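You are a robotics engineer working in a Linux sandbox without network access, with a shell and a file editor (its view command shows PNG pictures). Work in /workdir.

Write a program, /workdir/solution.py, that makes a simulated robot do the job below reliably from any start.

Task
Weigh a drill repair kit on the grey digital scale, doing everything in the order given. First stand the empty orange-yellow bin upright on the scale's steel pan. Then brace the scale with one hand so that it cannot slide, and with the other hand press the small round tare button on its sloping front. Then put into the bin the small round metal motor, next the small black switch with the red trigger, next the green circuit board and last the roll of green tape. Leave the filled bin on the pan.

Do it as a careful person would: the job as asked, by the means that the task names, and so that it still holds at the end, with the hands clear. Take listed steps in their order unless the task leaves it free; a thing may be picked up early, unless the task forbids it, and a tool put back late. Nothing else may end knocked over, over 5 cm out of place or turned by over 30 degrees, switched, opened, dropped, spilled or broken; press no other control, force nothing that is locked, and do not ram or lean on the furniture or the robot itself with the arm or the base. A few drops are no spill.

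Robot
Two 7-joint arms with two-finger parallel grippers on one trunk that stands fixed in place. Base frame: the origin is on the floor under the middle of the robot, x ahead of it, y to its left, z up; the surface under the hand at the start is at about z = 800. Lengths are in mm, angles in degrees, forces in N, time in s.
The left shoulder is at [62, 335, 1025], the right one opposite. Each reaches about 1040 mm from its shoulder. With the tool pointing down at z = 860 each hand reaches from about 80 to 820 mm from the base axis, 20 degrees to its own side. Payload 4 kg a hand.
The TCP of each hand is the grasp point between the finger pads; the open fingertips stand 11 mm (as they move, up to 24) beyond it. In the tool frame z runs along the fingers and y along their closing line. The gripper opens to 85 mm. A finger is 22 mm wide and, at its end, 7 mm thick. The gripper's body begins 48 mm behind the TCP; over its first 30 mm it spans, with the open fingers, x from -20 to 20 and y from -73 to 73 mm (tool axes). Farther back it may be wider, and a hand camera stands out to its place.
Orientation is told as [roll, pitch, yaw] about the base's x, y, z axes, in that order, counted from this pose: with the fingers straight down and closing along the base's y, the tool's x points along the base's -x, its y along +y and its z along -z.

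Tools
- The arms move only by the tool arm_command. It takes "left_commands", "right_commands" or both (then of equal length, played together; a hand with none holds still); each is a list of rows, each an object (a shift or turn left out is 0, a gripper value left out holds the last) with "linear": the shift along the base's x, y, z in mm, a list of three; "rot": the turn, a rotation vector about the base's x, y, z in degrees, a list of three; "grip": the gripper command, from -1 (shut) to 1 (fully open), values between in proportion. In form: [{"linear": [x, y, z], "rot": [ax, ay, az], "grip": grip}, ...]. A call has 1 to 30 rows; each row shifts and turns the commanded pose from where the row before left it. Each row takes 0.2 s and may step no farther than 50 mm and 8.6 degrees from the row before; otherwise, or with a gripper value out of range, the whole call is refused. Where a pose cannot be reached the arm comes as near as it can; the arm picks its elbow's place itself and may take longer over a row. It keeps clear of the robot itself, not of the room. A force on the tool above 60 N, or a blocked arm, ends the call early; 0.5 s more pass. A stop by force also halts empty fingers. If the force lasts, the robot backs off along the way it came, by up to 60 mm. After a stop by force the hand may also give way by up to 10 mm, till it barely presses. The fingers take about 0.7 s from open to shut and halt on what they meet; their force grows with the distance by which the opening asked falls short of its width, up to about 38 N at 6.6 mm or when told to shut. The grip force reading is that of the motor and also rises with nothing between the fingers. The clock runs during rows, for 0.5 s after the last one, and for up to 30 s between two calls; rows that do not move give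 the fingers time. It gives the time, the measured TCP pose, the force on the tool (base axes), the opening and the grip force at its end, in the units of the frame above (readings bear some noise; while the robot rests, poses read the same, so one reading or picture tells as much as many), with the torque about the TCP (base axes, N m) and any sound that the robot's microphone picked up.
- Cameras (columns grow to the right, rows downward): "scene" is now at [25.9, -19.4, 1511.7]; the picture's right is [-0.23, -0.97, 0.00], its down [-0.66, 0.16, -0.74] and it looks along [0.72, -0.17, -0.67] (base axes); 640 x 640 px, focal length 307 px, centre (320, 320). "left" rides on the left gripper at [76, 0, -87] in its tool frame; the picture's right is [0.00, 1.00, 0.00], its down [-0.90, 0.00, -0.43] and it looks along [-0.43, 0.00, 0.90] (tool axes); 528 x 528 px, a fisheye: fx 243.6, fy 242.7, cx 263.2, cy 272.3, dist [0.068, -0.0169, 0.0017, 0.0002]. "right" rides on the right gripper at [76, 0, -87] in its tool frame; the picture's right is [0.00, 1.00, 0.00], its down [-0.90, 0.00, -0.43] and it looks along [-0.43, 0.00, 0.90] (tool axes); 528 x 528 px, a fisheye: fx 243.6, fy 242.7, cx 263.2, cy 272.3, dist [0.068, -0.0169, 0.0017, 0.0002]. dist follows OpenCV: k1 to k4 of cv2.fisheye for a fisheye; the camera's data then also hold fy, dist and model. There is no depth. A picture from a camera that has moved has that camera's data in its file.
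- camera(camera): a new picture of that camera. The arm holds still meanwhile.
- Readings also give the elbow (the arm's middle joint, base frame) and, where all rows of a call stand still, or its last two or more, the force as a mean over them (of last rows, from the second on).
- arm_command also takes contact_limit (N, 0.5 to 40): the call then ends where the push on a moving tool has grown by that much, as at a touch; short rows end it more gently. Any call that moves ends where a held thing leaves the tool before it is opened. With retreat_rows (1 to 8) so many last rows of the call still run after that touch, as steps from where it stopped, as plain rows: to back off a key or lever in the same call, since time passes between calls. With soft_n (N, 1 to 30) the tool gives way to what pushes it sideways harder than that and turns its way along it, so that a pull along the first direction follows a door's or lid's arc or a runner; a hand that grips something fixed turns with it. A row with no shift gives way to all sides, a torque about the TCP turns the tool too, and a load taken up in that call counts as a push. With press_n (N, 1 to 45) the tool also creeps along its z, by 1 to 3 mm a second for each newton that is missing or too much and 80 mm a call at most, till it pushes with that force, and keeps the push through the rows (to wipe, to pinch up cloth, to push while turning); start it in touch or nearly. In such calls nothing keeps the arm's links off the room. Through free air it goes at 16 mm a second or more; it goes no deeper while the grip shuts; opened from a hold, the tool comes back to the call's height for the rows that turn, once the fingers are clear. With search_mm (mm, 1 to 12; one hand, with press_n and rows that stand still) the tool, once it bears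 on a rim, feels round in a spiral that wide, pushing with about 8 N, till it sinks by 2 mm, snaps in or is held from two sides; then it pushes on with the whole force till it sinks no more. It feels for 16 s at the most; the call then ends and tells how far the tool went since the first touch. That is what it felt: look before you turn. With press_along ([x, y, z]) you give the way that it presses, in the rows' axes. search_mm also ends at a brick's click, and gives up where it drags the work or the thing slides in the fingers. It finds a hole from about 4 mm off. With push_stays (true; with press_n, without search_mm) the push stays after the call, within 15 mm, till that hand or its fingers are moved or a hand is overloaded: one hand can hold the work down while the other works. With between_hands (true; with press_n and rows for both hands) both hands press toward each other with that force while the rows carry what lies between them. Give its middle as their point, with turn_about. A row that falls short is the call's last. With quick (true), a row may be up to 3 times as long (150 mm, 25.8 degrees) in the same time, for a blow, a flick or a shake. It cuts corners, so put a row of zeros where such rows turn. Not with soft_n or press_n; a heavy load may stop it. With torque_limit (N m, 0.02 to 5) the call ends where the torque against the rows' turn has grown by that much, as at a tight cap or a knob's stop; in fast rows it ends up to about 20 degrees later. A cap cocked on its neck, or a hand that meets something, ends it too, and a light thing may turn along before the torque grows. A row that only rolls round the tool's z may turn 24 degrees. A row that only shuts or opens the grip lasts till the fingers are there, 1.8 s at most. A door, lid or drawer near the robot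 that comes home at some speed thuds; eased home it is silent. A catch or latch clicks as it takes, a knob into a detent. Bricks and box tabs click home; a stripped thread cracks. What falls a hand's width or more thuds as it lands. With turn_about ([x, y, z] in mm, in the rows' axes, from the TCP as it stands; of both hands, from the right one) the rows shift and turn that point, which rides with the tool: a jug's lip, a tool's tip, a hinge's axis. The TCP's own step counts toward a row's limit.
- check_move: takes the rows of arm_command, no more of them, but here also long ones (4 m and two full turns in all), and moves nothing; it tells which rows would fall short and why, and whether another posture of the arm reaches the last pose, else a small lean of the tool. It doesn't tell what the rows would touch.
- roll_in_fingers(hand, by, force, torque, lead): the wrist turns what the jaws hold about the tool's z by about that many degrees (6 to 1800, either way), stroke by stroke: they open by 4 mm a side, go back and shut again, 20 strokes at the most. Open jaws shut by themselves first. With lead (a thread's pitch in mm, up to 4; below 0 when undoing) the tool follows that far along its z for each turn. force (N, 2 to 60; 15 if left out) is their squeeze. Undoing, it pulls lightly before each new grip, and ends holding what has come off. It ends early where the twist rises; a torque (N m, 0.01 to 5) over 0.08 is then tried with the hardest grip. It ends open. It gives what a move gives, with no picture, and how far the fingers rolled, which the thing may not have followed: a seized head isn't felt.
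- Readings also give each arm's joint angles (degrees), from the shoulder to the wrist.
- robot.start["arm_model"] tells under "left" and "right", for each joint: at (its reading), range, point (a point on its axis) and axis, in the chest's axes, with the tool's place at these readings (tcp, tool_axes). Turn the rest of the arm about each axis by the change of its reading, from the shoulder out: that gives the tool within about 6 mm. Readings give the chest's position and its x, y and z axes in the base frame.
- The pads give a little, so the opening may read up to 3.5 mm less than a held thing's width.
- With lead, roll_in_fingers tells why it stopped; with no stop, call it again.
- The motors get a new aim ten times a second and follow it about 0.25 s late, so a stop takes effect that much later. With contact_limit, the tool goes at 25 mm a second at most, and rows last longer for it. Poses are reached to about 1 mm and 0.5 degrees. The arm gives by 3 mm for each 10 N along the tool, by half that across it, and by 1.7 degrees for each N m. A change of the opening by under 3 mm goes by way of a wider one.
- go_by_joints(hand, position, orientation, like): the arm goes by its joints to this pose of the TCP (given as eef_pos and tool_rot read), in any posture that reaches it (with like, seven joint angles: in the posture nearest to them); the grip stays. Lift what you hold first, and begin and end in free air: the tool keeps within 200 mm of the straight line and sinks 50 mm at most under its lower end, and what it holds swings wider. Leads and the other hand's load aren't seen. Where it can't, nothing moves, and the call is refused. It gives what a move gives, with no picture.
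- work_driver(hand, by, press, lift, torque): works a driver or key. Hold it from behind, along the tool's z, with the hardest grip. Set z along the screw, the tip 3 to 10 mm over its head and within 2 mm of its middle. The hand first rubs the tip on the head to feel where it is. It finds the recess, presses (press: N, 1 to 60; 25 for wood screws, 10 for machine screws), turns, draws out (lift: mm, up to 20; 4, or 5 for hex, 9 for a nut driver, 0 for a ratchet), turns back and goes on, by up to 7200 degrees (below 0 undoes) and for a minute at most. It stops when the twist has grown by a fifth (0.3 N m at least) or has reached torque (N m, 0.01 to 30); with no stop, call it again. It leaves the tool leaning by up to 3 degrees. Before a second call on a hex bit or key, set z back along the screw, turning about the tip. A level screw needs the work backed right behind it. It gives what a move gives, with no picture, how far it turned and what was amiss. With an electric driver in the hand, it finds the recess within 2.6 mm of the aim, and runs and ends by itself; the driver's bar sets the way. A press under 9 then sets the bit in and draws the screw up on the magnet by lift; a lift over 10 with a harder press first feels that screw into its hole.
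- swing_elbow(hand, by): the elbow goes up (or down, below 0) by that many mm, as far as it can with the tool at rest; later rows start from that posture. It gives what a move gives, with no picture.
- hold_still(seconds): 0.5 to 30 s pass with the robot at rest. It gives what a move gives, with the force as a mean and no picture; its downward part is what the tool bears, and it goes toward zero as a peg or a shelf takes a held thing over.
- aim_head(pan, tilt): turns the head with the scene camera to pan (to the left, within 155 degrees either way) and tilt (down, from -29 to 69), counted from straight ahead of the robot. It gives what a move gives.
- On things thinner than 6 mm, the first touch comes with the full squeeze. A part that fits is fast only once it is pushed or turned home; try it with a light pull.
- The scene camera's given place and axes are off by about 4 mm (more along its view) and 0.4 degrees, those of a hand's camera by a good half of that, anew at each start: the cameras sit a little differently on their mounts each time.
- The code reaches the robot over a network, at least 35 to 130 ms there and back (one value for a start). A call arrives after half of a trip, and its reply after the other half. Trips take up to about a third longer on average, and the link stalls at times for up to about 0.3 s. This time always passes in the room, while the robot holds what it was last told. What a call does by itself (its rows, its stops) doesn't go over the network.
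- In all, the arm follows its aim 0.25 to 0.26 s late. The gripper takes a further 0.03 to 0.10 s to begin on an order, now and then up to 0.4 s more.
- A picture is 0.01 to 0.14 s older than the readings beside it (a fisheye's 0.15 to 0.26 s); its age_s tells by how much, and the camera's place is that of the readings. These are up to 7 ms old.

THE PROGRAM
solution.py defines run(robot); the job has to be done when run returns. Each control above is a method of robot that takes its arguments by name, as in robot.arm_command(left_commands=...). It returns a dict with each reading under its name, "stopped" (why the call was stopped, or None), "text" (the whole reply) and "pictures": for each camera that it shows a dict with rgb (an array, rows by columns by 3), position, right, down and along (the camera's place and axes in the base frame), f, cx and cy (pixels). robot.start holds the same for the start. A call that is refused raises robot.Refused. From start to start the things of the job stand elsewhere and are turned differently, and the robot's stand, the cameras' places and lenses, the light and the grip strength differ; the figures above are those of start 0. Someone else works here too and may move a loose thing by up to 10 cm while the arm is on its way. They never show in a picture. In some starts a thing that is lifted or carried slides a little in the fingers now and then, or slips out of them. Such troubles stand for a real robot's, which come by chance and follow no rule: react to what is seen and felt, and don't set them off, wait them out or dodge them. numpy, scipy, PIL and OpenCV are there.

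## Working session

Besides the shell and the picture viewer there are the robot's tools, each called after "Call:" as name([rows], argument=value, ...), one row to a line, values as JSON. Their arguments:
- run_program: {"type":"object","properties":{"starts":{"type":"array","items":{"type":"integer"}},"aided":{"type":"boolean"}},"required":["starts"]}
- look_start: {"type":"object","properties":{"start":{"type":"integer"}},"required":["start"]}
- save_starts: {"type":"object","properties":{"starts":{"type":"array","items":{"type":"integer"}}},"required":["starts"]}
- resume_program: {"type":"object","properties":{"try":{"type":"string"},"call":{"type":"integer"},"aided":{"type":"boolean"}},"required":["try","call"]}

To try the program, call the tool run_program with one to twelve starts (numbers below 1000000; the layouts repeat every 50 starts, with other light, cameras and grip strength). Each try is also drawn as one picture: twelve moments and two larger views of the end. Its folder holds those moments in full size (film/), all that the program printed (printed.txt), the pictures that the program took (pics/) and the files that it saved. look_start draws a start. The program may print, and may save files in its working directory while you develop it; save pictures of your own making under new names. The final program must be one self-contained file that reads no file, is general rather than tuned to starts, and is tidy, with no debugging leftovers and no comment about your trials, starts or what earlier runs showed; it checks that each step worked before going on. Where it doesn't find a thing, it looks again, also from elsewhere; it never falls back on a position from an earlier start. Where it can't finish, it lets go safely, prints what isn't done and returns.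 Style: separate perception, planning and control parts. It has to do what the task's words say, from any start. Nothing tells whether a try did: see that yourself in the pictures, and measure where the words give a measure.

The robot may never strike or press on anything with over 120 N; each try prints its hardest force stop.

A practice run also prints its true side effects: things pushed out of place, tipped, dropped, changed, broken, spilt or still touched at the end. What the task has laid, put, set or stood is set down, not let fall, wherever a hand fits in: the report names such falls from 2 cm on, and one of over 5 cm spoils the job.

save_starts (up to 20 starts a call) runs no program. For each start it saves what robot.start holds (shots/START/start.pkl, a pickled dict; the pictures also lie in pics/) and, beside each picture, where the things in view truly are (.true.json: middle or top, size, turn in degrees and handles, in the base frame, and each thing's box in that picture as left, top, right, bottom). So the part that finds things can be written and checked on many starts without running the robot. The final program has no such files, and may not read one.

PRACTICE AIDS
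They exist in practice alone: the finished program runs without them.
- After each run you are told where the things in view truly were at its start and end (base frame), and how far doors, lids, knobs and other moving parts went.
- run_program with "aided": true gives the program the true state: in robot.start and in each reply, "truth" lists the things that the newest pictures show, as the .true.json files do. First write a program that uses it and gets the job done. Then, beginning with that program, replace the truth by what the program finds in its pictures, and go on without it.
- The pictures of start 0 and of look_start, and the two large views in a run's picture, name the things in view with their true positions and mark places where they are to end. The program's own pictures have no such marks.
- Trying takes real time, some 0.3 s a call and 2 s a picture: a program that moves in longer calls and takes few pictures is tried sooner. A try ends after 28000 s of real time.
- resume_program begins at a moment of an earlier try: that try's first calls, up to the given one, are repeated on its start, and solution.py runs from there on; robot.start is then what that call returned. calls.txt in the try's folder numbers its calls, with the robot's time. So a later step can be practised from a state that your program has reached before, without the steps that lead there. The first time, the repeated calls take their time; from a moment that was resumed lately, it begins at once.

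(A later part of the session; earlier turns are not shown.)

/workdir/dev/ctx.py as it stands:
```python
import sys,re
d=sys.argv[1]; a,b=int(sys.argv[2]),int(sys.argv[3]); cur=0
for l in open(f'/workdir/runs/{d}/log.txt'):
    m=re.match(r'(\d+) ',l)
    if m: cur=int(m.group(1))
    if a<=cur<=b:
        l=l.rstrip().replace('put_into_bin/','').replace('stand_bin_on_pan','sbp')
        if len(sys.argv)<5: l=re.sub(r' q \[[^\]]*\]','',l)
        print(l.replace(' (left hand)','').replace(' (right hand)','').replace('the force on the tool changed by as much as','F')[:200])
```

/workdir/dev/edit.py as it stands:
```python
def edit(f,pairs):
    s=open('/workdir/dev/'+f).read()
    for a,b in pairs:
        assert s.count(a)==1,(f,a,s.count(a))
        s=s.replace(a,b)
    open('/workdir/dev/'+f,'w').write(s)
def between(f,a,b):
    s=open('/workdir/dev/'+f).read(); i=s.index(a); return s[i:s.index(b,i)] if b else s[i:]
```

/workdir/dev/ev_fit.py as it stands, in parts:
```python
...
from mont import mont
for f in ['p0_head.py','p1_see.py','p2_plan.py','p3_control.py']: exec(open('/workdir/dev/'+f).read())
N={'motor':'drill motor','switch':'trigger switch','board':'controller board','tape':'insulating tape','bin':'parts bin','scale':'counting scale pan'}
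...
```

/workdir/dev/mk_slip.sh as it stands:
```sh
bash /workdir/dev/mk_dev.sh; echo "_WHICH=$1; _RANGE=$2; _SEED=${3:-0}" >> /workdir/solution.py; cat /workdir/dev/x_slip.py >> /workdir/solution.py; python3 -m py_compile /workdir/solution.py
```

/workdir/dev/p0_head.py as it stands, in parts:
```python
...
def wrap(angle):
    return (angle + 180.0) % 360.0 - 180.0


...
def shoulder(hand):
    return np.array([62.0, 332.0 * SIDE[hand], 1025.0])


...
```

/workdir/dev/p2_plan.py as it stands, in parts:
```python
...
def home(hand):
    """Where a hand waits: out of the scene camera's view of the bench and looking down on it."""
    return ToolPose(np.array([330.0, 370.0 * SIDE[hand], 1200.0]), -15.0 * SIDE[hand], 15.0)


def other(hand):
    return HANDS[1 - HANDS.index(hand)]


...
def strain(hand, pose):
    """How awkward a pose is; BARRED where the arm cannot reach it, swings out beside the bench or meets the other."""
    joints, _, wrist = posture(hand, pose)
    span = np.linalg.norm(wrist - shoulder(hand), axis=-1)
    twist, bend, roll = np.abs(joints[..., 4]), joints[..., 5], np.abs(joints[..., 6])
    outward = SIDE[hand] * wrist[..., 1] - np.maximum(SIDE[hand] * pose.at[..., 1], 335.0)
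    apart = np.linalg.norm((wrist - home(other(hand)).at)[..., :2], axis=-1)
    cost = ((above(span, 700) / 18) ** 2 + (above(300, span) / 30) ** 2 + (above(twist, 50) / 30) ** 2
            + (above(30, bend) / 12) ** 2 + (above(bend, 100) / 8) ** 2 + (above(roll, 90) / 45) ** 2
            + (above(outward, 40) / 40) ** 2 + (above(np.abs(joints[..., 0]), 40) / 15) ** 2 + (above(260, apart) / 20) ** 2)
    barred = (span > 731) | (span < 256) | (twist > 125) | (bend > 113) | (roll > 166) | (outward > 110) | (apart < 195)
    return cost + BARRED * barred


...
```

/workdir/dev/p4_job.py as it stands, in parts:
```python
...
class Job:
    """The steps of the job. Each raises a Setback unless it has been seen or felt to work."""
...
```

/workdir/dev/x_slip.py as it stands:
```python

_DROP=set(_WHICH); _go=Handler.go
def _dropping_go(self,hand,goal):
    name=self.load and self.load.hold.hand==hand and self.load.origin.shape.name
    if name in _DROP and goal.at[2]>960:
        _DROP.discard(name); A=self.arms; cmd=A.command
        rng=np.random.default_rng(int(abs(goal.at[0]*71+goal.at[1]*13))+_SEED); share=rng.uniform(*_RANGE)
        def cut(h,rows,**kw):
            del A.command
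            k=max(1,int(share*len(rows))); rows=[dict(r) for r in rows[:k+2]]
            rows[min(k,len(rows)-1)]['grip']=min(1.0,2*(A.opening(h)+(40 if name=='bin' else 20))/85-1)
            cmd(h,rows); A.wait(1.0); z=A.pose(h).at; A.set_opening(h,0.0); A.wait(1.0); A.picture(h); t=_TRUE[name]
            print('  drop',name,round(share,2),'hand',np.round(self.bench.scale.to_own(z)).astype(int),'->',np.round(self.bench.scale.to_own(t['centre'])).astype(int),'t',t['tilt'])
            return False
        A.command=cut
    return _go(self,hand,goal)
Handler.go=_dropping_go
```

```bash
cd /workdir; python3 dev/ctx.py 013_start57 157 164 | cut -c1-150; python3 dev/ctx.py 013_start57 188 200 | cut -c1-150;  echo; python3 dev/ctx.py 013_start95 101 106 | cut -c1-150; python3 dev/ctx.py 013_start95 131 137 | cut -c1-150;  python3 dev/ctx.py 013_start95 156 180 | cut -c1-150
```

```text
157 carry_to_bin/lay_in_bin/hover/_dropping_go/go/check_load/set_opening L t 362.8 [677.5, 85.8, 1035.1] [0, 20, -135] F [-0.1, -1.1, 0.0] op 64.5
SETBACK the board has slipped out of the fingers
158 look_in_bin/view_bin/_dropping_go/go/follow L t 364.1 [630.4, 28.3, 1050.0] [0, 20, -134] F [-0.6, 0.0, -0.2] op 64.5
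159 look_in_bin/view_bin PIC left
      note bin 0 [689.  86. 905.] 75 s0.65 err [-3.9 -0.1] -1 t0
      note motor 0 [672. 157. 908.] 1 s0.67 err [-3.8 -3. ] -70 t0
      note switch 0 [730. 112. 908.] 144 s0.63 err [-4.7 -0.7] 1 t0
      note board 0 [671.  70. 908.] -144 s0.50 err [-2.7  0.1] 0 t0
160 carry_to_bin/pick/travel/set_opening L t 371.6 [630.5, 28.2, 1050.1] [0, 20, -135] F [0.4, 0.1, 1.0] op 53.5
161 carry_to_bin/pick/travel/_dropping_go/go/follow L t 372.8 [682.3, 78.1, 1030.1] [0, 20, -144] F [-0.9, -0.1, 0.6] op 53.5
162 carry_to_bin/pick/aim PIC left
      note board 0 [672.  69. 908.] -144 s0.61 err [-1.8 -0.7] 0 t0
163 carry_to_bin/pick/follow L t 374.2 [683.2, 76.5, 1027.6] [0, 20, -144] F [0.3, 0.3, 0.0] op 53.5
164 carry_to_bin/pick/aim PIC left
      note board 0 [672.  70. 908.] -145 s0.61 err [-1.8  0.2] -1 t0
188 carry_to_bin/lay_in_bin/hover/_dropping_go/go/check_load/set_opening L t 423.7 [700.1, 38.5, 1022.6] [0, 20, 143] F [-0.1, -0.1, 0.5] op 85.0
SETBACK the tape has slipped out of the fingers
189 look_in_bin/view_bin/_dropping_go/go/follow L t 425.4 [620.3, 136.9, 1050.2] [0, 20, 143] F [-0.5, 0.5, -0.2] op 85.0
190 look_in_bin/view_bin PIC left
      note bin 0 [691.  92. 905.] 75 s0.65 err [-1.6  5.5] -1 t0
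      note motor 0 [674. 163. 908.] 1 s0.66 err [-1.5  2.7] -70 t0
      note switch 0 [733. 117. 908.] 142 s0.61 err [-1.6  4.1] -1 t0
      note board 0 [665.  87. 908.] -128 s0.44 err [-1.1  5. ] 0 t0
      note tape 0 [700.  35. 908.] 0 s0.66 err [-2.2  4.4] 26 t0
191 carry_to_bin/pick/travel/_dropping_go/go/follow L t 431.5 [696.1, 42.7, 1023.3] [0, 34, 120] F [0.9, 0.1, 0.0] op 85.0
192 carry_to_bin/pick/aim PIC left
      note tape 0 [702.  35. 908.] 0 s0.68 err [0.3 3.5] 26 t0
193 carry_to_bin/pick/follow L t 432.7 [698.3, 42.8, 1023.9] [0, 34, 120] F [-0.4, 0.2, -0.1] op 85.0
194 carry_to_bin/pick/aim PIC left
      note tape 0 [702.  35. 908.] 0 s0.67 err [0.3 3.5] 26 t0
195 carry_to_bin/pick/feel_toward L t 438.6 [697.4, 42.4, 932.5] [0, 34, 120] F [0.8, 0.0, -0.4] op 85.0
196 carry_to_bin/pick/set_opening L t 440.8 [697.7, 42.7, 933.2] [0, 34, 120] F [-0.1, 1.5, -0.8] op 61.4
197 carry_to_bin/lift/shift L t 441.9 [697.8, 42.9, 968.4] [0, 34, 120] F [0.2, 1.1, -0.1] op 61.4
198 carry_to_bin/lay_in_bin/hover/_dropping_go/go/follow L t 443.4 [698.7, 43.6, 1023.3] [0, 34, 120] F [0.6, -0.2, -0.6] op 61.4
199 carry_to_bin/lay_in_bin PIC left  tape:[705, 33, 1008] y-25.0 t0
200 carry_to_bin/lay_in_bin/_setdown/set_down/spy/feel_toward L t 450.1 [700.0, 44.1, 933.1] [0, 34, 120] F [-0.1, -0.6, 0.6] op 61.4 stopped in row 2
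      SET tape True [ 1.1 -0.5 -0.3]

101 carry_to_bin/lay_in_bin/hover/_dropping_go/go/check_load/set_opening L t 243.3 [718.2, 345.8, 1025.3] [0, 10, 159] F [0.6, 0.7, -0.4] op 66.2
SETBACK the switch has slipped out of the fingers
102 look_in_bin/view_bin/_dropping_go/go/follow L t 244.6 [681.8, 358.3, 1050.8] [0, 10, 159] F [0.6, 0.6, 0.8] op 66.2
103 look_in_bin/view_bin PIC left
      note bin 0 [749. 331. 905.] 92 s0.62 err [ 0.7 -0.7] 0 t0
      note motor 0 [789. 287. 908.] -43 s0.71 err [-0.3  1.4] -160 t0
      note switch 0 [716. 343. 908.] -15 s0.68 err [-1.5  0.5] 0 t0
104 carry_to_bin/pick/travel/_dropping_go/go/follow L t 254.8 [713.4, 341.8, 1029.7] [0, 10, 165] F [-1.0, -0.2, -0.4] op 66.2
105 carry_to_bin/pick/aim PIC left
      note switch 0 [716. 343. 908.] -16 s0.64 err [-1.5  0.5] -1 t0
106 carry_to_bin/pick/follow L t 256.2 [713.2, 343.9, 1030.3] [0, 10, 165] F [-0.3, 0.4, -0.1] op 66.2
131 carry_to_bin/lay_in_bin/hover/_dropping_go/go/check_load/set_opening L t 307.0 [696.2, 281.1, 1027.8] [0, 10, -178] F [-0.1, -0.2, 0.4] op 64.7
SETBACK the board has slipped out of the fingers
132 look_in_bin/view_bin/_dropping_go/go/follow L t 308.5 [678.9, 331.5, 1051.1] [0, 10, -178] F [-0.2, -0.2, -0.9] op 64.7
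133 look_in_bin/view_bin PIC left
      note bin 0 [746. 334. 905.] 91 s0.66 err [-1.5  1.5] -1 t0
      note motor 0 [789. 287. 908.] -44 s0.72 err [0.1 0.9] -161 t0
      note switch 0 [720. 341. 908.] -21 s0.68 err [-1.7  0.3] -1 t0
      note board 0 [717. 274. 908.] 1 s0.50 err [-1.7 -0.1] -1 t0
134 look_in_bin/view_bin/_dropping_go/go/follow L t 311.7 [679.3, 331.3, 1049.2] [0, 10, -178] F [-0.5, 0.2, -0.1] op 64.7
135 look_in_bin/view_bin PIC left
      note bin 0 [748. 334. 905.] 92 s0.62 err [-0.4  1.5] 0 t0
      note motor 0 [789. 287. 908.] -43 s0.71 err [0.2 0.6] -160 t0
      note switch 0 [721. 341. 908.] -22 s0.67 err [-1.4  0. ] -2 t0
      note board 0 [717. 274. 908.] 2 s0.48 err [-1.7 -0.4] -0 t0
      note board 0 [717. 274. 908.] 2 s0.48 err [-1.7 -0.4] -0 t0
136 carry_to_bin/pick/travel/set_opening L t 316.9 [679.4, 331.3, 1049.3] [0, 10, -178] F [0.1, 0.3, 0.2] op 85.0
137 carry_to_bin/pick/travel/_dropping_go/go/follow L t 319.4 [449.6, 329.2, 914.2] [0, 20, -120] F [0.7, -0.1, 0.1] op 85.0
156 carry_to_bin/lay_in_bin/hover/_dropping_go/go/check_load/set_opening L t 347.1 [759.7, 382.9, 1022.5] [0, 27, -111] F [0.3, -0.4, 0.3] op 85.2
SETBACK the tape has slipped out of the fingers
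157 look_in_bin/view_bin/_dropping_go/go/follow L t 349.1 [711.2, 241.6, 1050.7] [0, 27, -110] F [-0.4, 0.0, -0.2] op 85.2
158 look_in_bin/view_bin PIC left
      note bin 0 [746. 331. 905.] 91 s0.64 err [-1.5 -0.7] -1 t0
      note motor 0 [788. 286. 908.] -44 s0.72 err [-0.6  0.2] -161 t0
      note switch 0 [720. 340. 908.] -20 s0.65 err [-1.7 -1. ] 0 t0
      note board 0 [716. 274. 908.] 1 s0.58 err [-2.6  0.2] -1 t0
      note tape 0 [760. 389. 908.] 0 s0.71 err [-1.1  1.8] 89 t0
159 carry_to_bin/pick/travel/_dropping_go/go/follow L t 354.5 [756.5, 382.1, 1027.1] [0, 27, -120] F [-2.0, 0.2, -0.1] op 85.2
160 carry_to_bin/pick/aim PIC left
      note tape 0 [759. 387. 908.] 0 s0.75 err [-1.9  0.1] 89 t0
161 carry_to_bin/pick/follow L t 355.8 [754.7, 379.8, 1027.0] [0, 27, -120] F [0.0, 0.1, -0.1] op 85.2
162 carry_to_bin/pick/aim PIC left
      note tape 0 [759. 387. 908.] 0 s0.75 err [-1.9  0.1] 89 t0
163 carry_to_bin/pick/feel_toward L t 361.9 [754.9, 378.2, 939.4] [0, 27, -120] F [0.5, 0.6, -0.4] op 85.2
164 carry_to_bin/pick/set_opening L t 363.6 [755.2, 378.9, 940.2] [0, 27, -120] F [0.2, 0.3, 0.1] op 61.8
165 carry_to_bin/lift/shift L t 364.9 [753.7, 379.0, 974.0] [0, 27, -120] F [0.2, 0.1, 0.1] op 61.8
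166 carry_to_bin/lay_in_bin/hover/_dropping_go/go/follow L t 366.8 [760.3, 381.2, 1028.0] [0, 27, -134] F [-0.2, -0.7, -1.2] op 61.8
167 carry_to_bin/lay_in_bin PIC left  tape:[768, 389, 1005] y-103.0 t1
168 carry_to_bin/lay_in_bin/_setdown/set_down/spy/feel_toward L t 373.5 [760.7, 381.4, 940.1] [0, 27, -134] F [0.2, 0.2, 0.0] op 61.8 stopped in row 2
      SET tape True [1.3 0.1 2.8]
169 carry_to_bin/lay_in_bin/_setdown/set_down/release/set_opening L t 374.5 [760.7, 381.4, 940.0] [0, 27, -134] F [-0.4, -0.5, -0.4] op 71.4
170 carry_to_bin/lay_in_bin/_setdown/set_down/release/shift L t 376.2 [760.6, 382.4, 1030.0] [0, 27, -134] F [0.9, 0.1, -0.4] op 71.4
      note tape 0 [765. 387. 908.] -14 s0.00 err [-2.9 -1.6] 89 t1
171 look_in_bin/view_bin/_dropping_go/go/follow L t 378.0 [676.6, 259.0, 1049.5] [0, 27, -134] F [1.1, 0.6, -0.1] op 71.4
172 look_in_bin/view_bin PIC left  tape:[768, 389, 917] y-103.0 t0
      note bin 0 [746. 331. 905.] 91 s0.66 err [-1.5 -0.7] -1 t0
      note motor 0 [788. 286. 908.] -44 s0.70 err [-0.6  0.2] -161 t0
      note switch 0 [720. 341. 908.] -21 s0.64 err [-1.7 -0.2] -1 t0
      note board 0 [717. 273. 908.] 1 s0.57 err [-1.8 -0.6] -1 t0
      note tape 0 [766. 390. 908.] -14 s0.73 err [-2.   0.9] 89 t0
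      note tape 0 [766. 390. 908.] -14 s0.73 err [-2.   0.9] 89 t0
173 finish/park/_dropping_go/go/follow L t 382.3 [332.6, 370.0, 1200.4] [0, 15, 164] F [-0.5, 0.0, 0.7] op 71.4
174 finish PIC scene
      note bin 0 [746. 328. 905.] 91 s0.66 err [-2.4 -4.1] -1 t0
      note motor 0 [777. 278. 908.] -44 s0.53 err [-11.7  -8.3] -161 t0
      note switch 0 [719. 337. 908.] -21 s0.00 err [-2.6 -3.6] -1 t0
      note board 0 [716. 270. 908.] 1 s0.00 err [-2.7 -4. ] -1 t0
      note tape 0 [768. 384. 908.] -14 s0.55 err [-0.3 -5.1] 89 t0
>>> The bin stands on the tared scale with the motor, the switch, the board and the tape in it.
CPU 98.564244208
```

```bash
cd /workdir/dev; cat > t.py <<'E'
from edit import *
edit('p2_plan.py',[
('''    apart = np.linalg.norm((wrist - home(other(hand)).at)[..., :2], axis=-1)
''','''    apart = np.min([np.linalg.norm((wrist - part)[..., :2], axis=-1) for part in (home(other(hand)).at, shoulder(other(hand)))], axis=0)
'''),
('(apart < 195)','(apart < 185)'),
])
edit('x_slip.py',[
('_DROP=set(_WHICH)','_DROP=[w for w in _WHICH if w!="stop"]'),
('_DROP.discard(name)','_DROP.remove(name)'),
("'t',t['tilt'])","'t',t['tilt'],'y',round(wrap(t['yaw']-self.bench.scale.yaw)))"),
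('Handler.go=_dropping_go','''Handler.go=_dropping_go
if "stop" in _WHICH:
    def _stop(self): raise self.arms.robot.Refused("test ends")
    Job.tare=_stop'''),
])
E
python3 t.py; export OMP_NUM_THREADS=1 OPENBLAS_NUM_THREADS=1; cp a.txt a0.txt; cp b.txt b0.txt; (python3 tplan2.py old $(seq 0 24) > a.txt 2>&1 & python3 tplan2.py old $(seq 25 49) > b.txt 2>&1; wait); diff <(cat a0.txt b0.txt) <(cat a.txt b.txt) | cut -c1-150; bash mk_slip.sh "['bin','bin','bin','stop']" "(0.3,0.75)" 2
```

```text
9c9
<  1.7  8 x950 [-32.  12.] Rswitch |l48 p30 h9 l10 s1/1 |l34 p3 h6 l10 s0/0 |l41 p30 h9 l7 s0/0 |l48 p19 h6 l2 s1/1
---
>  1.4  8 x950 [-24.  12.] Rswitch |l55 p30 h6 l5 s0/0 |l41 p24 h11 l4 s2/2 |l41 p30 h2 l3 s0/0 |l41 p27 h1 l4 s0/0
16c16
<  4.2 15 x886 [-24.   0.] |l41 p30 h8 l10 s1/1 |r55 p30 h8 l10 s2/2 |l27 p30 h6 l10 s0/0 |l34 p25 h4 l4 s0/0
---
>  3.8 15 x886 [-12.  12.] |l48 p28 h9 l22 s0/0 |r55 p30 h5 l4 s0/0 |l27 p30 h5 l8 s2/2 |l34 p25 h4 l4 s0/0
21c21
<  6.3 20 x647 [0. 0.] |l20 p30 h6 l10 s0/0 |l0 p30 h11 l9 s0/0 |l10 p30 h8 l8 s0/0 |l0 p30 h6 l9 s0/0
---
>  5.2 20 x647 [0. 0.] |l20 p30 h16 l10 s0/0 |l10 p30 h5 l7 s0/0 |l10 p30 h9 l9 s0/0 |l0 p30 h8 l8 s0/0
35c35
<  4.1 34 x739 [-12. -12.] |l27 p30 h10 l10 s1/1 |l-20 p30 h10 l14 s2/2 |r-20 p30 h6 l4 s1/1 |r20 p30 h5 l5 s0/0
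---
>  5.2 34 x739 [-12. -12.] |l27 p30 h16 l10 s0/0 |l-20 p30 h8 l15 s2/2 |r-20 p30 h7 l5 s2/2 |r34 p30 h7 l7 s0/0
built
```

```bash
cd /workdir/dev; grep -h " R" a.txt b.txt | cut -c1-150;  grep -h " 7 x" a.txt a0.txt | cut -c1-150
```

```text
 1.4  8 x950 [-24.  12.] Rswitch |l55 p30 h6 l5 s0/0 |l41 p24 h11 l4 s2/2 |l41 p30 h2 l3 s0/0 |l41 p27 h1 l4 s0/0
 4.5 21 x866 [-24.  -0.] Rswitch |l34 p30 h4 l5 s0/0 |l27 p30 h12 l15 s0/0 |l20 p30 h6 l7 s0/0 |l34 p30 h7 l7 s1/1
 4.5 36 x858 [-24.  -0.] Rboard |l41 p30 h8 l10 s0/0 |r48 p30 h8 l10 s0/0 |l27 p30 h6 l10 s0/0 |l27 p30 h5 l4 s1/1
 5.8 48 x758 [-12.   0.] Rboard |l20 p30 h16 l10 s0/0 |l10 p30 h24 l15 s1/1 |l10 p30 h7 l6 s0/0 |l20 p28 h6 l7 s0/0
 5.6  7 x700 [0. 0.] |l20 p30 h8 l10 s0/0 |r27 p30 h6 l7 s0/0 |r-20 p30 h8 l7 s2/2 |l27 p30 h6 l6 s0/0
 5.6  7 x700 [0. 0.] |l20 p30 h8 l10 s0/0 |r27 p30 h6 l7 s0/0 |r-20 p30 h8 l7 s2/2 |l27 p30 h6 l6 s0/0
```

Call:
run_program(starts=[51,53,66,69,78,83,88,99], aided=true)

```text
start 51: the program ran to its end; ended at 136 s after 59 calls; force stops 0; side effects: none; picture: runs/014_start51/film.png
truly, at the start (base frame, mm): parts bin middle [528.0, -331.0, 825.0], turned -63.0 degrees; counting scale pan top [911.0, 117.0, 905.0], turned -84.0 degrees; counting scale middle [891.0, 115.0, 1010.0], turned -84.0 degrees; counting scale tare button middle [755.0, 40.0, 864.0], slid to -0.0 (shut 0.0, open 2.0); drill motor middle [607.0, 451.0, 828.0], turned 116.0 degrees; trigger switch middle [456.0, 332.0, 809.0], turned -45.0 degrees; controller board middle [488.0, -104.0, 809.0], turned -66.0 degrees; insulating tape middle [592.0, 43.0, 809.0], turned 142.0 degrees; switch trigger middle [482.0, 311.0, 809.0], slid to -0.0 (shut 0.0, open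 7.0); motor pinion middle [607.0, 451.0, 872.0], slid to 0.0 (shut 0.0, open 6.0)
truly, at the end (base frame, mm): parts bin middle [913.0, 130.0, 930.0], turned 77.0 degrees; counting scale pan top [911.0, 117.0, 905.0], turned -84.0 degrees; counting scale middle [891.0, 115.0, 1010.0], turned -84.0 degrees; counting scale tare button middle [755.0, 40.0, 864.0], slid to -0.0 (shut 0.0, open 2.0); drill motor middle [607.0, 451.0, 828.0], turned 116.0 degrees; trigger switch middle [456.0, 332.0, 809.0], turned -45.0 degrees; controller board middle [488.0, -104.0, 809.0], turned -66.0 degrees; insulating tape middle [592.0, 43.0, 809.0], turned 142.0 degrees; switch trigger middle [482.0, 311.0, 809.0], slid to -0.0 (shut 0.0, open 7.0); motor pinion middle [607.0, 451.0, 872.0], slid to 0.0 (shut 0.0, open 6.0)
truly, parts that move: counting scale tare button slides from 0 (shut) to 2 (open) mm: -0 at the start, -0 to -0 on the way, -0 at the end; switch trigger slides from 0 (shut) to 7 (open) mm: -0 at the start, -0 to -0 on the way, -0 at the end; motor pinion slides from 0 (shut) to 6 (open) mm: 0 at the start, 0 to 0 on the way, 0 at the end; crib counter first drawer slides from 0 (shut) to 320 (open) mm: 0 at the start, 0 to 0 on the way, 0 at the end; second left small parts cabinet drawer slides from 0 (shut) to 125 (open) mm: 0 at the start, 0 to 0 on the way, 0 at the end; top left small parts cabinet drawer slides from 0 (shut) to 125 (open) mm: 0 at the start, 0 to 0 on the way, 0 at the end; third left small parts cabinet drawer slides from 0 (shut) to 125 (open) mm: 0 at the start, 0 to 0 on the way, 0 at the end; bottom left small parts cabinet drawer slides from 0 (shut) to 125 (open) mm: 0 at the start, 0 to 0 on the way, 0 at the end
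  drop bin 0.68 hand [-103 -228  177] -> [-236 -219   25] t 0 y -30
22 the bin has slipped out of the fingers
  drop bin 0.69 hand [-115 -120  178] -> [-56 -89 130] t 0 y 42
43 the bin has slipped out of the fingers
Stopped because test ends. Not done: tare the scale; put the motor into the bin; put the switch into the bin; put the board into the bin; put the tape into the bin; leave the filled bin wholly on the pan.

start 53: the program ran to its end; ended at 222 s after 103 calls; force stops 0; side effects: none; picture: runs/014_start53/film.png
truly, at the start (base frame, mm): parts bin middle [368.0, -318.0, 825.0], turned 51.0 degrees; counting scale pan top [616.0, 262.0, 905.0], turned -86.0 degrees; counting scale middle [596.0, 261.0, 1010.0], turned -86.0 degrees; counting scale tare button middle [457.0, 191.0, 864.0], slid to -0.0 (shut 0.0, open 2.0); drill motor middle [310.0, 302.0, 828.0], turned 45.0 degrees; trigger switch middle [308.0, 235.0, 809.0], turned -35.0 degrees; controller board middle [342.0, 33.0, 809.0], turned -158.0 degrees; insulating tape middle [298.0, 143.0, 809.0], turned -163.0 degrees; motor pinion middle [310.0, 302.0, 872.0], slid to 0.0 (shut 0.0, open 6.0); switch trigger middle [337.0, 218.0, 809.0], slid to -0.0 (shut 0.0, open 7.0); crib counter first drawer middle [388.0, -100.0, 696.0], slid to 0.0 (shut 0.0, open 320.0)
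truly, at the end (base frame, mm): parts bin middle [619.0, 267.0, 930.0], turned 108.0 degrees; counting scale pan top [616.0, 262.0, 905.0], turned -86.0 degrees; counting scale middle [596.0, 261.0, 1010.0], turned -86.0 degrees; counting scale tare button middle [457.0, 191.0, 864.0], slid to -0.0 (shut 0.0, open 2.0); drill motor middle [310.0, 302.0, 828.0], turned 45.0 degrees; trigger switch middle [308.0, 235.0, 809.0], turned -35.0 degrees; controller board middle [342.0, 33.0, 809.0], turned -158.0 degrees; insulating tape middle [298.0, 143.0, 809.0], turned -163.0 degrees; motor pinion middle [310.0, 302.0, 872.0], slid to 0.0 (shut 0.0, open 6.0); switch trigger middle [337.0, 218.0, 809.0], slid to -0.0 (shut 0.0, open 7.0)
truly, parts that move: counting scale tare button slides from 0 (shut) to 2 (open) mm: -0 at the start, -0 to -0 on the way, -0 at the end; motor pinion slides from 0 (shut) to 6 (open) mm: 0 at the start, 0 to 0 on the way, 0 at the end; switch trigger slides from 0 (shut) to 7 (open) mm: -0 at the start, -0 to -0 on the way, -0 at the end; crib counter first drawer slides from 0 (shut) to 320 (open) mm: 0 at the start, 0 to 0 on the way, 0 at the end
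  drop bin 0.75 hand [-144 -106  181] -> [ -58 -162  141] t 26 y 163
27 the bin does not come to rest on the pan
  drop bin 0.75 hand [-148 -104  180] -> [ -63 -162  141] t 26 y 162
50 the bin does not come to rest on the pan
  drop bin 0.75 hand [-154 -101  179] -> [ -68 -157  143] t 26 y 162
73 the bin does not come to rest on the pan
84 the bin is not where it was seen
Stopped because test ends. Not done: tare the scale; put the motor into the bin; put the switch into the bin; put the board into the bin; put the tape into the bin; leave the filled bin wholly on the pan.

start 66: the program ran to its end; ended at 331 s after 150 calls; force stops 0; side effects: none; picture: runs/014_start66/film.png
truly, at the start (base frame, mm): parts bin middle [642.0, -265.0, 825.0], turned 167.0 degrees; counting scale pan top [795.0, 53.0, 905.0], turned -95.0 degrees; counting scale middle [775.0, 55.0, 1010.0], turned -95.0 degrees; counting scale tare button middle [627.0, 8.0, 864.0], slid to -0.0 (shut 0.0, open 2.0); drill motor middle [411.0, 209.0, 828.0], turned -47.0 degrees; trigger switch middle [535.0, 214.0, 809.0], turned 39.0 degrees; controller board middle [358.0, -267.0, 809.0], turned -49.0 degrees; insulating tape middle [520.0, 75.0, 809.0], turned -39.0 degrees; motor pinion middle [411.0, 209.0, 872.0], slid to 0.0 (shut 0.0, open 6.0); switch trigger middle [559.0, 237.0, 809.0], slid to -0.0 (shut 0.0, open 7.0)
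truly, at the end (base frame, mm): parts bin middle [776.0, 63.0, 930.0], turned -95.0 degrees; counting scale pan top [795.0, 53.0, 905.0], turned -95.0 degrees; counting scale middle [775.0, 55.0, 1010.0], turned -95.0 degrees; counting scale tare button middle [627.0, 8.0, 864.0], slid to -0.0 (shut 0.0, open 2.0); drill motor middle [411.0, 209.0, 828.0], turned -47.0 degrees; trigger switch middle [535.0, 214.0, 809.0], turned 39.0 degrees; controller board middle [358.0, -267.0, 809.0], turned -49.0 degrees; insulating tape middle [520.0, 77.0, 809.0], turned -40.0 degrees; motor pinion middle [411.0, 209.0, 872.0], slid to 0.0 (shut 0.0, open 6.0)
truly, parts that move: counting scale tare button slides from 0 (shut) to 2 (open) mm: -0 at the start, -0 to -0 on the way, -0 at the end; motor pinion slides from 0 (shut) to 6 (open) mm: 0 at the start, 0 to 0 on the way, 0 at the end; switch trigger slides from 0 (shut) to 7 (open) mm: -0 at the start, -0 to -0 on the way, -0 at the end; crib counter first drawer slides from 0 (shut) to 320 (open) mm: 0 at the start, 0 to 0 on the way, 0 at the end; second left small parts cabinet drawer slides from 0 (shut) to 125 (open) mm: 0 at the start, 0 to 0 on the way, 0 at the end; third left small parts cabinet drawer slides from 0 (shut) to 125 (open) mm: 0 at the start, 0 to 0 on the way, 0 at the end; bottom left small parts cabinet drawer slides from 0 (shut) to 125 (open) mm: 0 at the start, 0 to 0 on the way, 0 at the end
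  drop bin 0.5 hand [-200 -137  181] -> [-332 -183   25] t 0 y -166
22 the bin has slipped out of the fingers
  drop bin 0.52 hand [-90 -21 180] -> [-149 -100  142] t 22 y -121
41 the bin does not come to rest on the pan
  drop bin 0.52 hand [-94 -21 181] -> [-308 -100   37] t 7 y -79
60 the bin has slipped out of the fingers
77 the bin does not come to rest on the pan
94 the bin does not come to rest on the pan
111 the bin does not come to rest on the pan
128 the bin does not come to rest on the pan
Stopped because test ends. Not done: tare the scale; put the motor into the bin; put the switch into the bin; put the board into the bin; put the tape into the bin; leave the filled bin wholly on the pan.

start 69: the program ran to its end; ended at 105 s after 53 calls; force stops 0; side effects: none; picture: runs/014_start69/film.png
truly, at the start (base frame, mm): parts bin middle [410.0, -325.0, 825.0], turned -153.0 degrees; counting scale pan top [610.0, 63.0, 905.0], turned -90.0 degrees; counting scale middle [590.0, 63.0, 1010.0], turned -90.0 degrees; counting scale tare button middle [446.0, 3.0, 864.0], slid to -0.0 (shut 0.0, open 2.0); drill motor middle [509.0, 447.0, 828.0], turned 66.0 degrees; trigger switch middle [341.0, 419.0, 809.0], turned -48.0 degrees; controller board middle [358.0, 9.0, 809.0], turned 166.0 degrees; insulating tape middle [331.0, 108.0, 809.0], turned 73.0 degrees; motor pinion middle [509.0, 447.0, 872.0], slid to 0.0 (shut 0.0, open 6.0); switch trigger middle [365.0, 396.0, 809.0], slid to -0.0 (shut 0.0, open 7.0)
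truly, at the end (base frame, mm): parts bin middle [614.0, 65.0, 930.0], turned -100.0 degrees; counting scale pan top [610.0, 63.0, 905.0], turned -90.0 degrees; counting scale middle [590.0, 63.0, 1010.0], turned -90.0 degrees; counting scale tare button middle [446.0, 3.0, 864.0], slid to -0.0 (shut 0.0, open 2.0); drill motor middle [509.0, 447.0, 828.0], turned 66.0 degrees; trigger switch middle [341.0, 419.0, 809.0], turned -48.0 degrees; controller board middle [358.0, 9.0, 809.0], turned 166.0 degrees; insulating tape middle [331.0, 108.0, 809.0], turned 73.0 degrees; motor pinion middle [509.0, 447.0, 872.0], slid to 0.0 (shut 0.0, open 6.0); switch trigger middle [365.0, 396.0, 809.0], slid to -0.0 (shut 0.0, open 7.0)
truly, parts that move: counting scale tare button slides from 0 (shut) to 2 (open) mm: -0 at the start, -0 to -0 on the way, -0 at the end; motor pinion slides from 0 (shut) to 6 (open) mm: 0 at the start, 0 to 0 on the way, 0 at the end; switch trigger slides from 0 (shut) to 7 (open) mm: -0 at the start, -0 to -0 on the way, -0 at the end; crib counter first drawer slides from 0 (shut) to 320 (open) mm: 0 at the start, 0 to 0 on the way, 0 at the end; second left small parts cabinet drawer slides from 0 (shut) to 125 (open) mm: 0 at the start, 0 to 0 on the way, 0 at the end; top left small parts cabinet drawer slides from 0 (shut) to 125 (open) mm: 0 at the start, 0 to 0 on the way, 0 at the end; third left small parts cabinet drawer slides from 0 (shut) to 125 (open) mm: 0 at the start, 0 to 0 on the way, 0 at the end; bottom left small parts cabinet drawer slides from 0 (shut) to 125 (open) mm: 0 at the start, 0 to 0 on the way, 0 at the end
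  drop bin 0.4 hand [-252 -225  178] -> [-209 -265   25] t 0 y -105
22 the bin has slipped out of the fingers
  drop bin 0.63 hand [ -90 -167  178] -> [-112 -106  130] t 0 y -101
38 the bin has slipped out of the fingers
Stopped because test ends. Not done: tare the scale; put the motor into the bin; put the switch into the bin; put the board into the bin; put the tape into the bin; leave the filled bin wholly on the pan.

start 78: the program ran to its end; ended at 200 s after 105 calls; force stops 0; side effects: none; picture: runs/014_start78/film.png
truly, at the start (base frame, mm): parts bin middle [680.0, -389.0, 825.0], turned -13.0 degrees; counting scale pan top [816.0, -57.0, 905.0], turned -92.0 degrees; counting scale middle [796.0, -56.0, 1010.0], turned -92.0 degrees; counting scale tare button middle [651.0, -112.0, 864.0], slid to -0.0 (shut 0.0, open 2.0); drill motor middle [400.0, 333.0, 828.0], turned -70.0 degrees; trigger switch middle [398.0, -178.0, 809.0], turned -6.0 degrees; controller board middle [499.0, -447.0, 809.0], turned 24.0 degrees; insulating tape middle [447.0, -96.0, 809.0], turned 69.0 degrees; switch trigger middle [431.0, -178.0, 809.0], slid to -0.0 (shut 0.0, open 7.0); motor pinion middle [400.0, 333.0, 872.0], slid to 0.0 (shut 0.0, open 6.0)
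truly, at the end (base frame, mm): parts bin middle [787.0, -70.0, 930.0], turned 89.0 degrees; counting scale pan top [816.0, -57.0, 905.0], turned -92.0 degrees; counting scale middle [796.0, -56.0, 1010.0], turned -92.0 degrees; counting scale tare button middle [651.0, -112.0, 864.0], slid to -0.0 (shut 0.0, open 2.0); drill motor middle [400.0, 333.0, 828.0], turned -70.0 degrees; trigger switch middle [398.0, -178.0, 809.0], turned -5.0 degrees; controller board middle [499.0, -447.0, 809.0], turned 24.0 degrees; insulating tape middle [445.0, -95.0, 809.0], turned 68.0 degrees; motor pinion middle [400.0, 333.0, 872.0], slid to 0.0 (shut 0.0, open 6.0); switch trigger middle [431.0, -178.0, 809.0], slid to -0.0 (shut 0.0, open 7.0)
truly, parts that move: counting scale tare button slides from 0 (shut) to 2 (open) mm: -0 at the start, -0 to -0 on the way, -0 at the end; switch trigger slides from 0 (shut) to 7 (open) mm: -0 at the start, -0 to -0 on the way, -0 at the end; motor pinion slides from 0 (shut) to 6 (open) mm: 0 at the start, 0 to 0 on the way, 0 at the end; crib counter first drawer slides from 0 (shut) to 320 (open) mm: 0 at the start, 0 to 0 on the way, 0 at the end; third left small parts cabinet drawer slides from 0 (shut) to 125 (open) mm: 0 at the start, 0 to 0 on the way, 0 at the end; second left small parts cabinet drawer slides from 0 (shut) to 125 (open) mm: 0 at the start, 0 to 0 on the way, 0 at the end; bottom left small parts cabinet drawer slides from 0 (shut) to 125 (open) mm: 0 at the start, 0 to 0 on the way, 0 at the end; top left small parts cabinet drawer slides from 0 (shut) to 125 (open) mm: 0 at the start, 0 to 0 on the way, 0 at the end
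  drop bin 0.5 hand [-198 -257  178] -> [-140 -296   25] t 0 y 2
21 the bin has slipped out of the fingers
  drop bin 0.5 hand [-215 -245  182] -> [-314 -170   35] t 6 y 79
37 the bin has slipped out of the fingers
  drop bin 0.34 hand [-205  -26  181] -> [-273 -120   35] t 8 y 90
56 the bin has slipped out of the fingers
69 the bin has slipped out of the fingers
83 the bin does not come to rest on the pan
Stopped because test ends. Not done: tare the scale; put the motor into the bin; put the switch into the bin; put the board into the bin; put the tape into the bin; leave the filled bin wholly on the pan.

start 83: the program ran to its end; ended at 214 s after 103 calls; force stops 0; side effects: none; picture: runs/014_start83/film.png
truly, at the start (base frame, mm): parts bin middle [528.0, -314.0, 825.0], turned -107.0 degrees; counting scale pan top [934.0, 29.0, 905.0], turned -85.0 degrees; counting scale middle [914.0, 28.0, 1010.0], turned -85.0 degrees; counting scale tare button middle [776.0, -43.0, 864.0], slid to -0.0 (shut 0.0, open 2.0); drill motor middle [687.0, 299.0, 828.0], turned -141.0 degrees; trigger switch middle [459.0, 13.0, 809.0], turned -102.0 degrees; controller board middle [648.0, -148.0, 809.0], turned -169.0 degrees; insulating tape middle [631.0, 77.0, 809.0], turned 91.0 degrees; switch trigger middle [455.0, -20.0, 809.0], slid to -0.0 (shut 0.0, open 7.0); motor pinion middle [687.0, 299.0, 872.0], slid to 0.0 (shut 0.0, open 6.0)
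truly, at the end (base frame, mm): parts bin middle [583.0, -117.0, 840.0], turned -90.0 degrees; counting scale pan top [934.0, 29.0, 905.0], turned -85.0 degrees; counting scale middle [914.0, 28.0, 1010.0], turned -85.0 degrees; counting scale tare button middle [776.0, -43.0, 864.0], slid to -0.0 (shut 0.0, open 2.0); drill motor middle [687.0, 299.0, 828.0], turned -141.0 degrees; trigger switch middle [459.0, 13.0, 809.0], turned -102.0 degrees; insulating tape middle [631.0, 77.0, 809.0], turned 91.0 degrees
truly, parts that move: counting scale tare button slides from 0 (shut) to 2 (open) mm: -0 at the start, -0 to -0 on the way, -0 at the end; switch trigger slides from 0 (shut) to 7 (open) mm: -0 at the start, -0 to -0 on the way, -0 at the end; motor pinion slides from 0 (shut) to 6 (open) mm: 0 at the start, 0 to 0 on the way, 0 at the end; crib counter first drawer slides from 0 (shut) to 320 (open) mm: 0 at the start, 0 to 0 on the way, 0 at the end; third left small parts cabinet drawer slides from 0 (shut) to 125 (open) mm: 0 at the start, 0 to 0 on the way, 0 at the end; second left small parts cabinet drawer slides from 0 (shut) to 125 (open) mm: 0 at the start, 0 to 0 on the way, 0 at the end; bottom left small parts cabinet drawer slides from 0 (shut) to 125 (open) mm: 0 at the start, 0 to 0 on the way, 0 at the end; top left small parts cabinet drawer slides from 0 (shut) to 125 (open) mm: 0 at the start, 0 to 0 on the way, 0 at the end
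  drop bin 0.61 hand [-104    1  180] -> [-283 -129   25] t 0 y -80
21 the bin has slipped out of the fingers
  drop bin 0.61 hand [-87  59 180] -> [-135  -35  127] t 10 y -95
42 the bin does not come to rest on the pan
52 the bin is not where it was seen
  drop bin 0.61 hand [-105   44  179] -> [-127  -53  129] t 33 y -94
70 the bin does not come to rest on the pan
80 the bin is not where it was seen
88 the bin is not where it was seen
95 the bin is not where it was seen
101 the bin is not where it was seen
Stopped because the bin is not where it was seen. Not done: stand the bin on the pan; tare the scale; put the motor into the bin; put the switch into the bin; put the board into the bin; put the tape into the bin; leave the filled bin wholly on the pan.

start 88: the program ran to its end; ended at 78 s after 36 calls; force stops 0; side effects: none; picture: runs/014_start88/film.png
truly, at the start (base frame, mm): parts bin middle [451.0, -237.0, 825.0], turned 54.0 degrees; counting scale pan top [800.0, 185.0, 905.0], turned -90.0 degrees; counting scale middle [780.0, 185.0, 1010.0], turned -90.0 degrees; counting scale tare button middle [636.0, 125.0, 864.0], slid to -0.0 (shut 0.0, open 2.0); drill motor middle [679.0, 389.0, 828.0], turned -107.0 degrees; trigger switch middle [448.0, 363.0, 809.0], turned -111.0 degrees; controller board middle [430.0, 81.0, 809.0], turned 95.0 degrees; insulating tape middle [536.0, -24.0, 809.0], turned 87.0 degrees; switch trigger middle [439.0, 331.0, 809.0], slid to -0.0 (shut 0.0, open 7.0); crib counter first drawer middle [488.0, -50.0, 696.0], slid to 0.0 (shut 0.0, open 320.0)
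truly, at the end (base frame, mm): parts bin middle [789.0, 199.0, 930.0], turned 85.0 degrees; counting scale pan top [800.0, 185.0, 905.0], turned -90.0 degrees; counting scale middle [780.0, 185.0, 1010.0], turned -90.0 degrees; counting scale tare button middle [636.0, 125.0, 864.0], slid to -0.0 (shut 0.0, open 2.0); drill motor middle [679.0, 389.0, 828.0], turned -107.0 degrees; trigger switch middle [448.0, 363.0, 809.0], turned -111.0 degrees; controller board middle [430.0, 81.0, 809.0], turned 95.0 degrees; insulating tape middle [536.0, -24.0, 809.0], turned 87.0 degrees; switch trigger middle [439.0, 331.0, 809.0], slid to -0.0 (shut 0.0, open 7.0)
truly, parts that move: counting scale tare button slides from 0 (shut) to 2 (open) mm: -0 at the start, -0 to -0 on the way, -0 at the end; switch trigger slides from 0 (shut) to 7 (open) mm: -0 at the start, -0 to -0 on the way, -0 at the end; crib counter first drawer slides from 0 (shut) to 320 (open) mm: 0 at the start, 0 to 0 on the way, 0 at the end; motor pinion slides from 0 (shut) to 6 (open) mm: 0 at the start, 0 to 0 on the way, 0 at the end
  drop bin 0.7 hand [-48   5 181] -> [ -79 -134  130] t 0 y 80
21 the bin has slipped out of the fingers
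Stopped because test ends. Not done: tare the scale; put the motor into the bin; put the switch into the bin; put the board into the bin; put the tape into the bin; leave the filled bin wholly on the pan.

start 99: the program ran to its end; ended at 137 s after 80 calls; force stops 0; side effects: issue bin was dropped, not set down; picture: runs/014_start99/film.png
truly, at the start (base frame, mm): parts bin middle [431.0, -257.0, 825.0], turned -88.0 degrees; counting scale pan top [656.0, 150.0, 905.0], turned -90.0 degrees; counting scale middle [636.0, 150.0, 1010.0], turned -90.0 degrees; counting scale tare button middle [492.0, 90.0, 864.0], slid to -0.0 (shut 0.0, open 2.0); drill motor middle [278.0, 395.0, 828.0], turned 27.0 degrees; trigger switch middle [371.0, 290.0, 809.0], turned -153.0 degrees; controller board middle [411.0, -75.0, 809.0], turned -47.0 degrees; insulating tape middle [311.0, 84.0, 809.0], turned 160.0 degrees; motor pinion middle [278.0, 395.0, 872.0], slid to 0.0 (shut 0.0, open 6.0); switch trigger middle [343.0, 272.0, 809.0], slid to -0.0 (shut 0.0, open 7.0); crib counter first drawer middle [388.0, 0.0, 696.0], slid to 0.0 (shut 0.0, open 320.0)
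truly, at the end (base frame, mm): parts bin middle [422.0, 39.0, 863.0], turned 0.0 degrees; counting scale pan top [656.0, 150.0, 905.0], turned -90.0 degrees; counting scale middle [636.0, 150.0, 1010.0], turned -90.0 degrees; drill motor middle [278.0, 395.0, 828.0], turned 27.0 degrees; trigger switch middle [371.0, 290.0, 809.0], turned -153.0 degrees; controller board middle [396.0, -91.0, 809.0], turned -20.0 degrees; insulating tape middle [302.0, 84.0, 809.0], turned 164.0 degrees; motor pinion middle [278.0, 395.0, 872.0], slid to 0.0 (shut 0.0, open 6.0); switch trigger middle [343.0, 272.0, 809.0], slid to -0.0 (shut 0.0, open 7.0)
truly, parts that move: counting scale tare button slides from 0 (shut) to 2 (open) mm: -0 at the start, -0 to 0.2 on the way, -0 at the end; motor pinion slides from 0 (shut) to 6 (open) mm: 0 at the start, 0 to 0 on the way, 0 at the end; switch trigger slides from 0 (shut) to 7 (open) mm: -0 at the start, -0 to -0 on the way, -0 at the end; crib counter first drawer slides from 0 (shut) to 320 (open) mm: 0 at the start, 0 to 0 on the way, 0 at the end; second left small parts cabinet drawer slides from 0 (shut) to 125 (open) mm: 0 at the start, 0 to 0 on the way, 0 at the end; third left small parts cabinet drawer slides from 0 (shut) to 125 (open) mm: 0 at the start, 0 to 0 on the way, 0 at the end; top left small parts cabinet drawer slides from 0 (shut) to 125 (open) mm: 0 at the start, 0 to 0 on the way, 0 at the end; bottom left small parts cabinet drawer slides from 0 (shut) to 125 (open) mm: 0 at the start, 0 to 0 on the way, 0 at the end
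  drop bin 0.59 hand [-152  -26  180] -> [-231 -112   63] t 24 y 0
22 the bin has slipped out of the fingers
32 the bin is not where it was seen
40 the bin is not where it was seen
48 the fingers have missed the bin
57 the bin is not where it was seen
63 the bin is not where it was seen
71 the bin is not where it was seen
78 the fingers have missed the bin
Stopped because the fingers have missed the bin. Not done: stand the bin on the pan; tare the scale; put the motor into the bin; put the switch into the bin; put the board into the bin; put the tape into the bin; leave the filled bin wholly on the pan.
```

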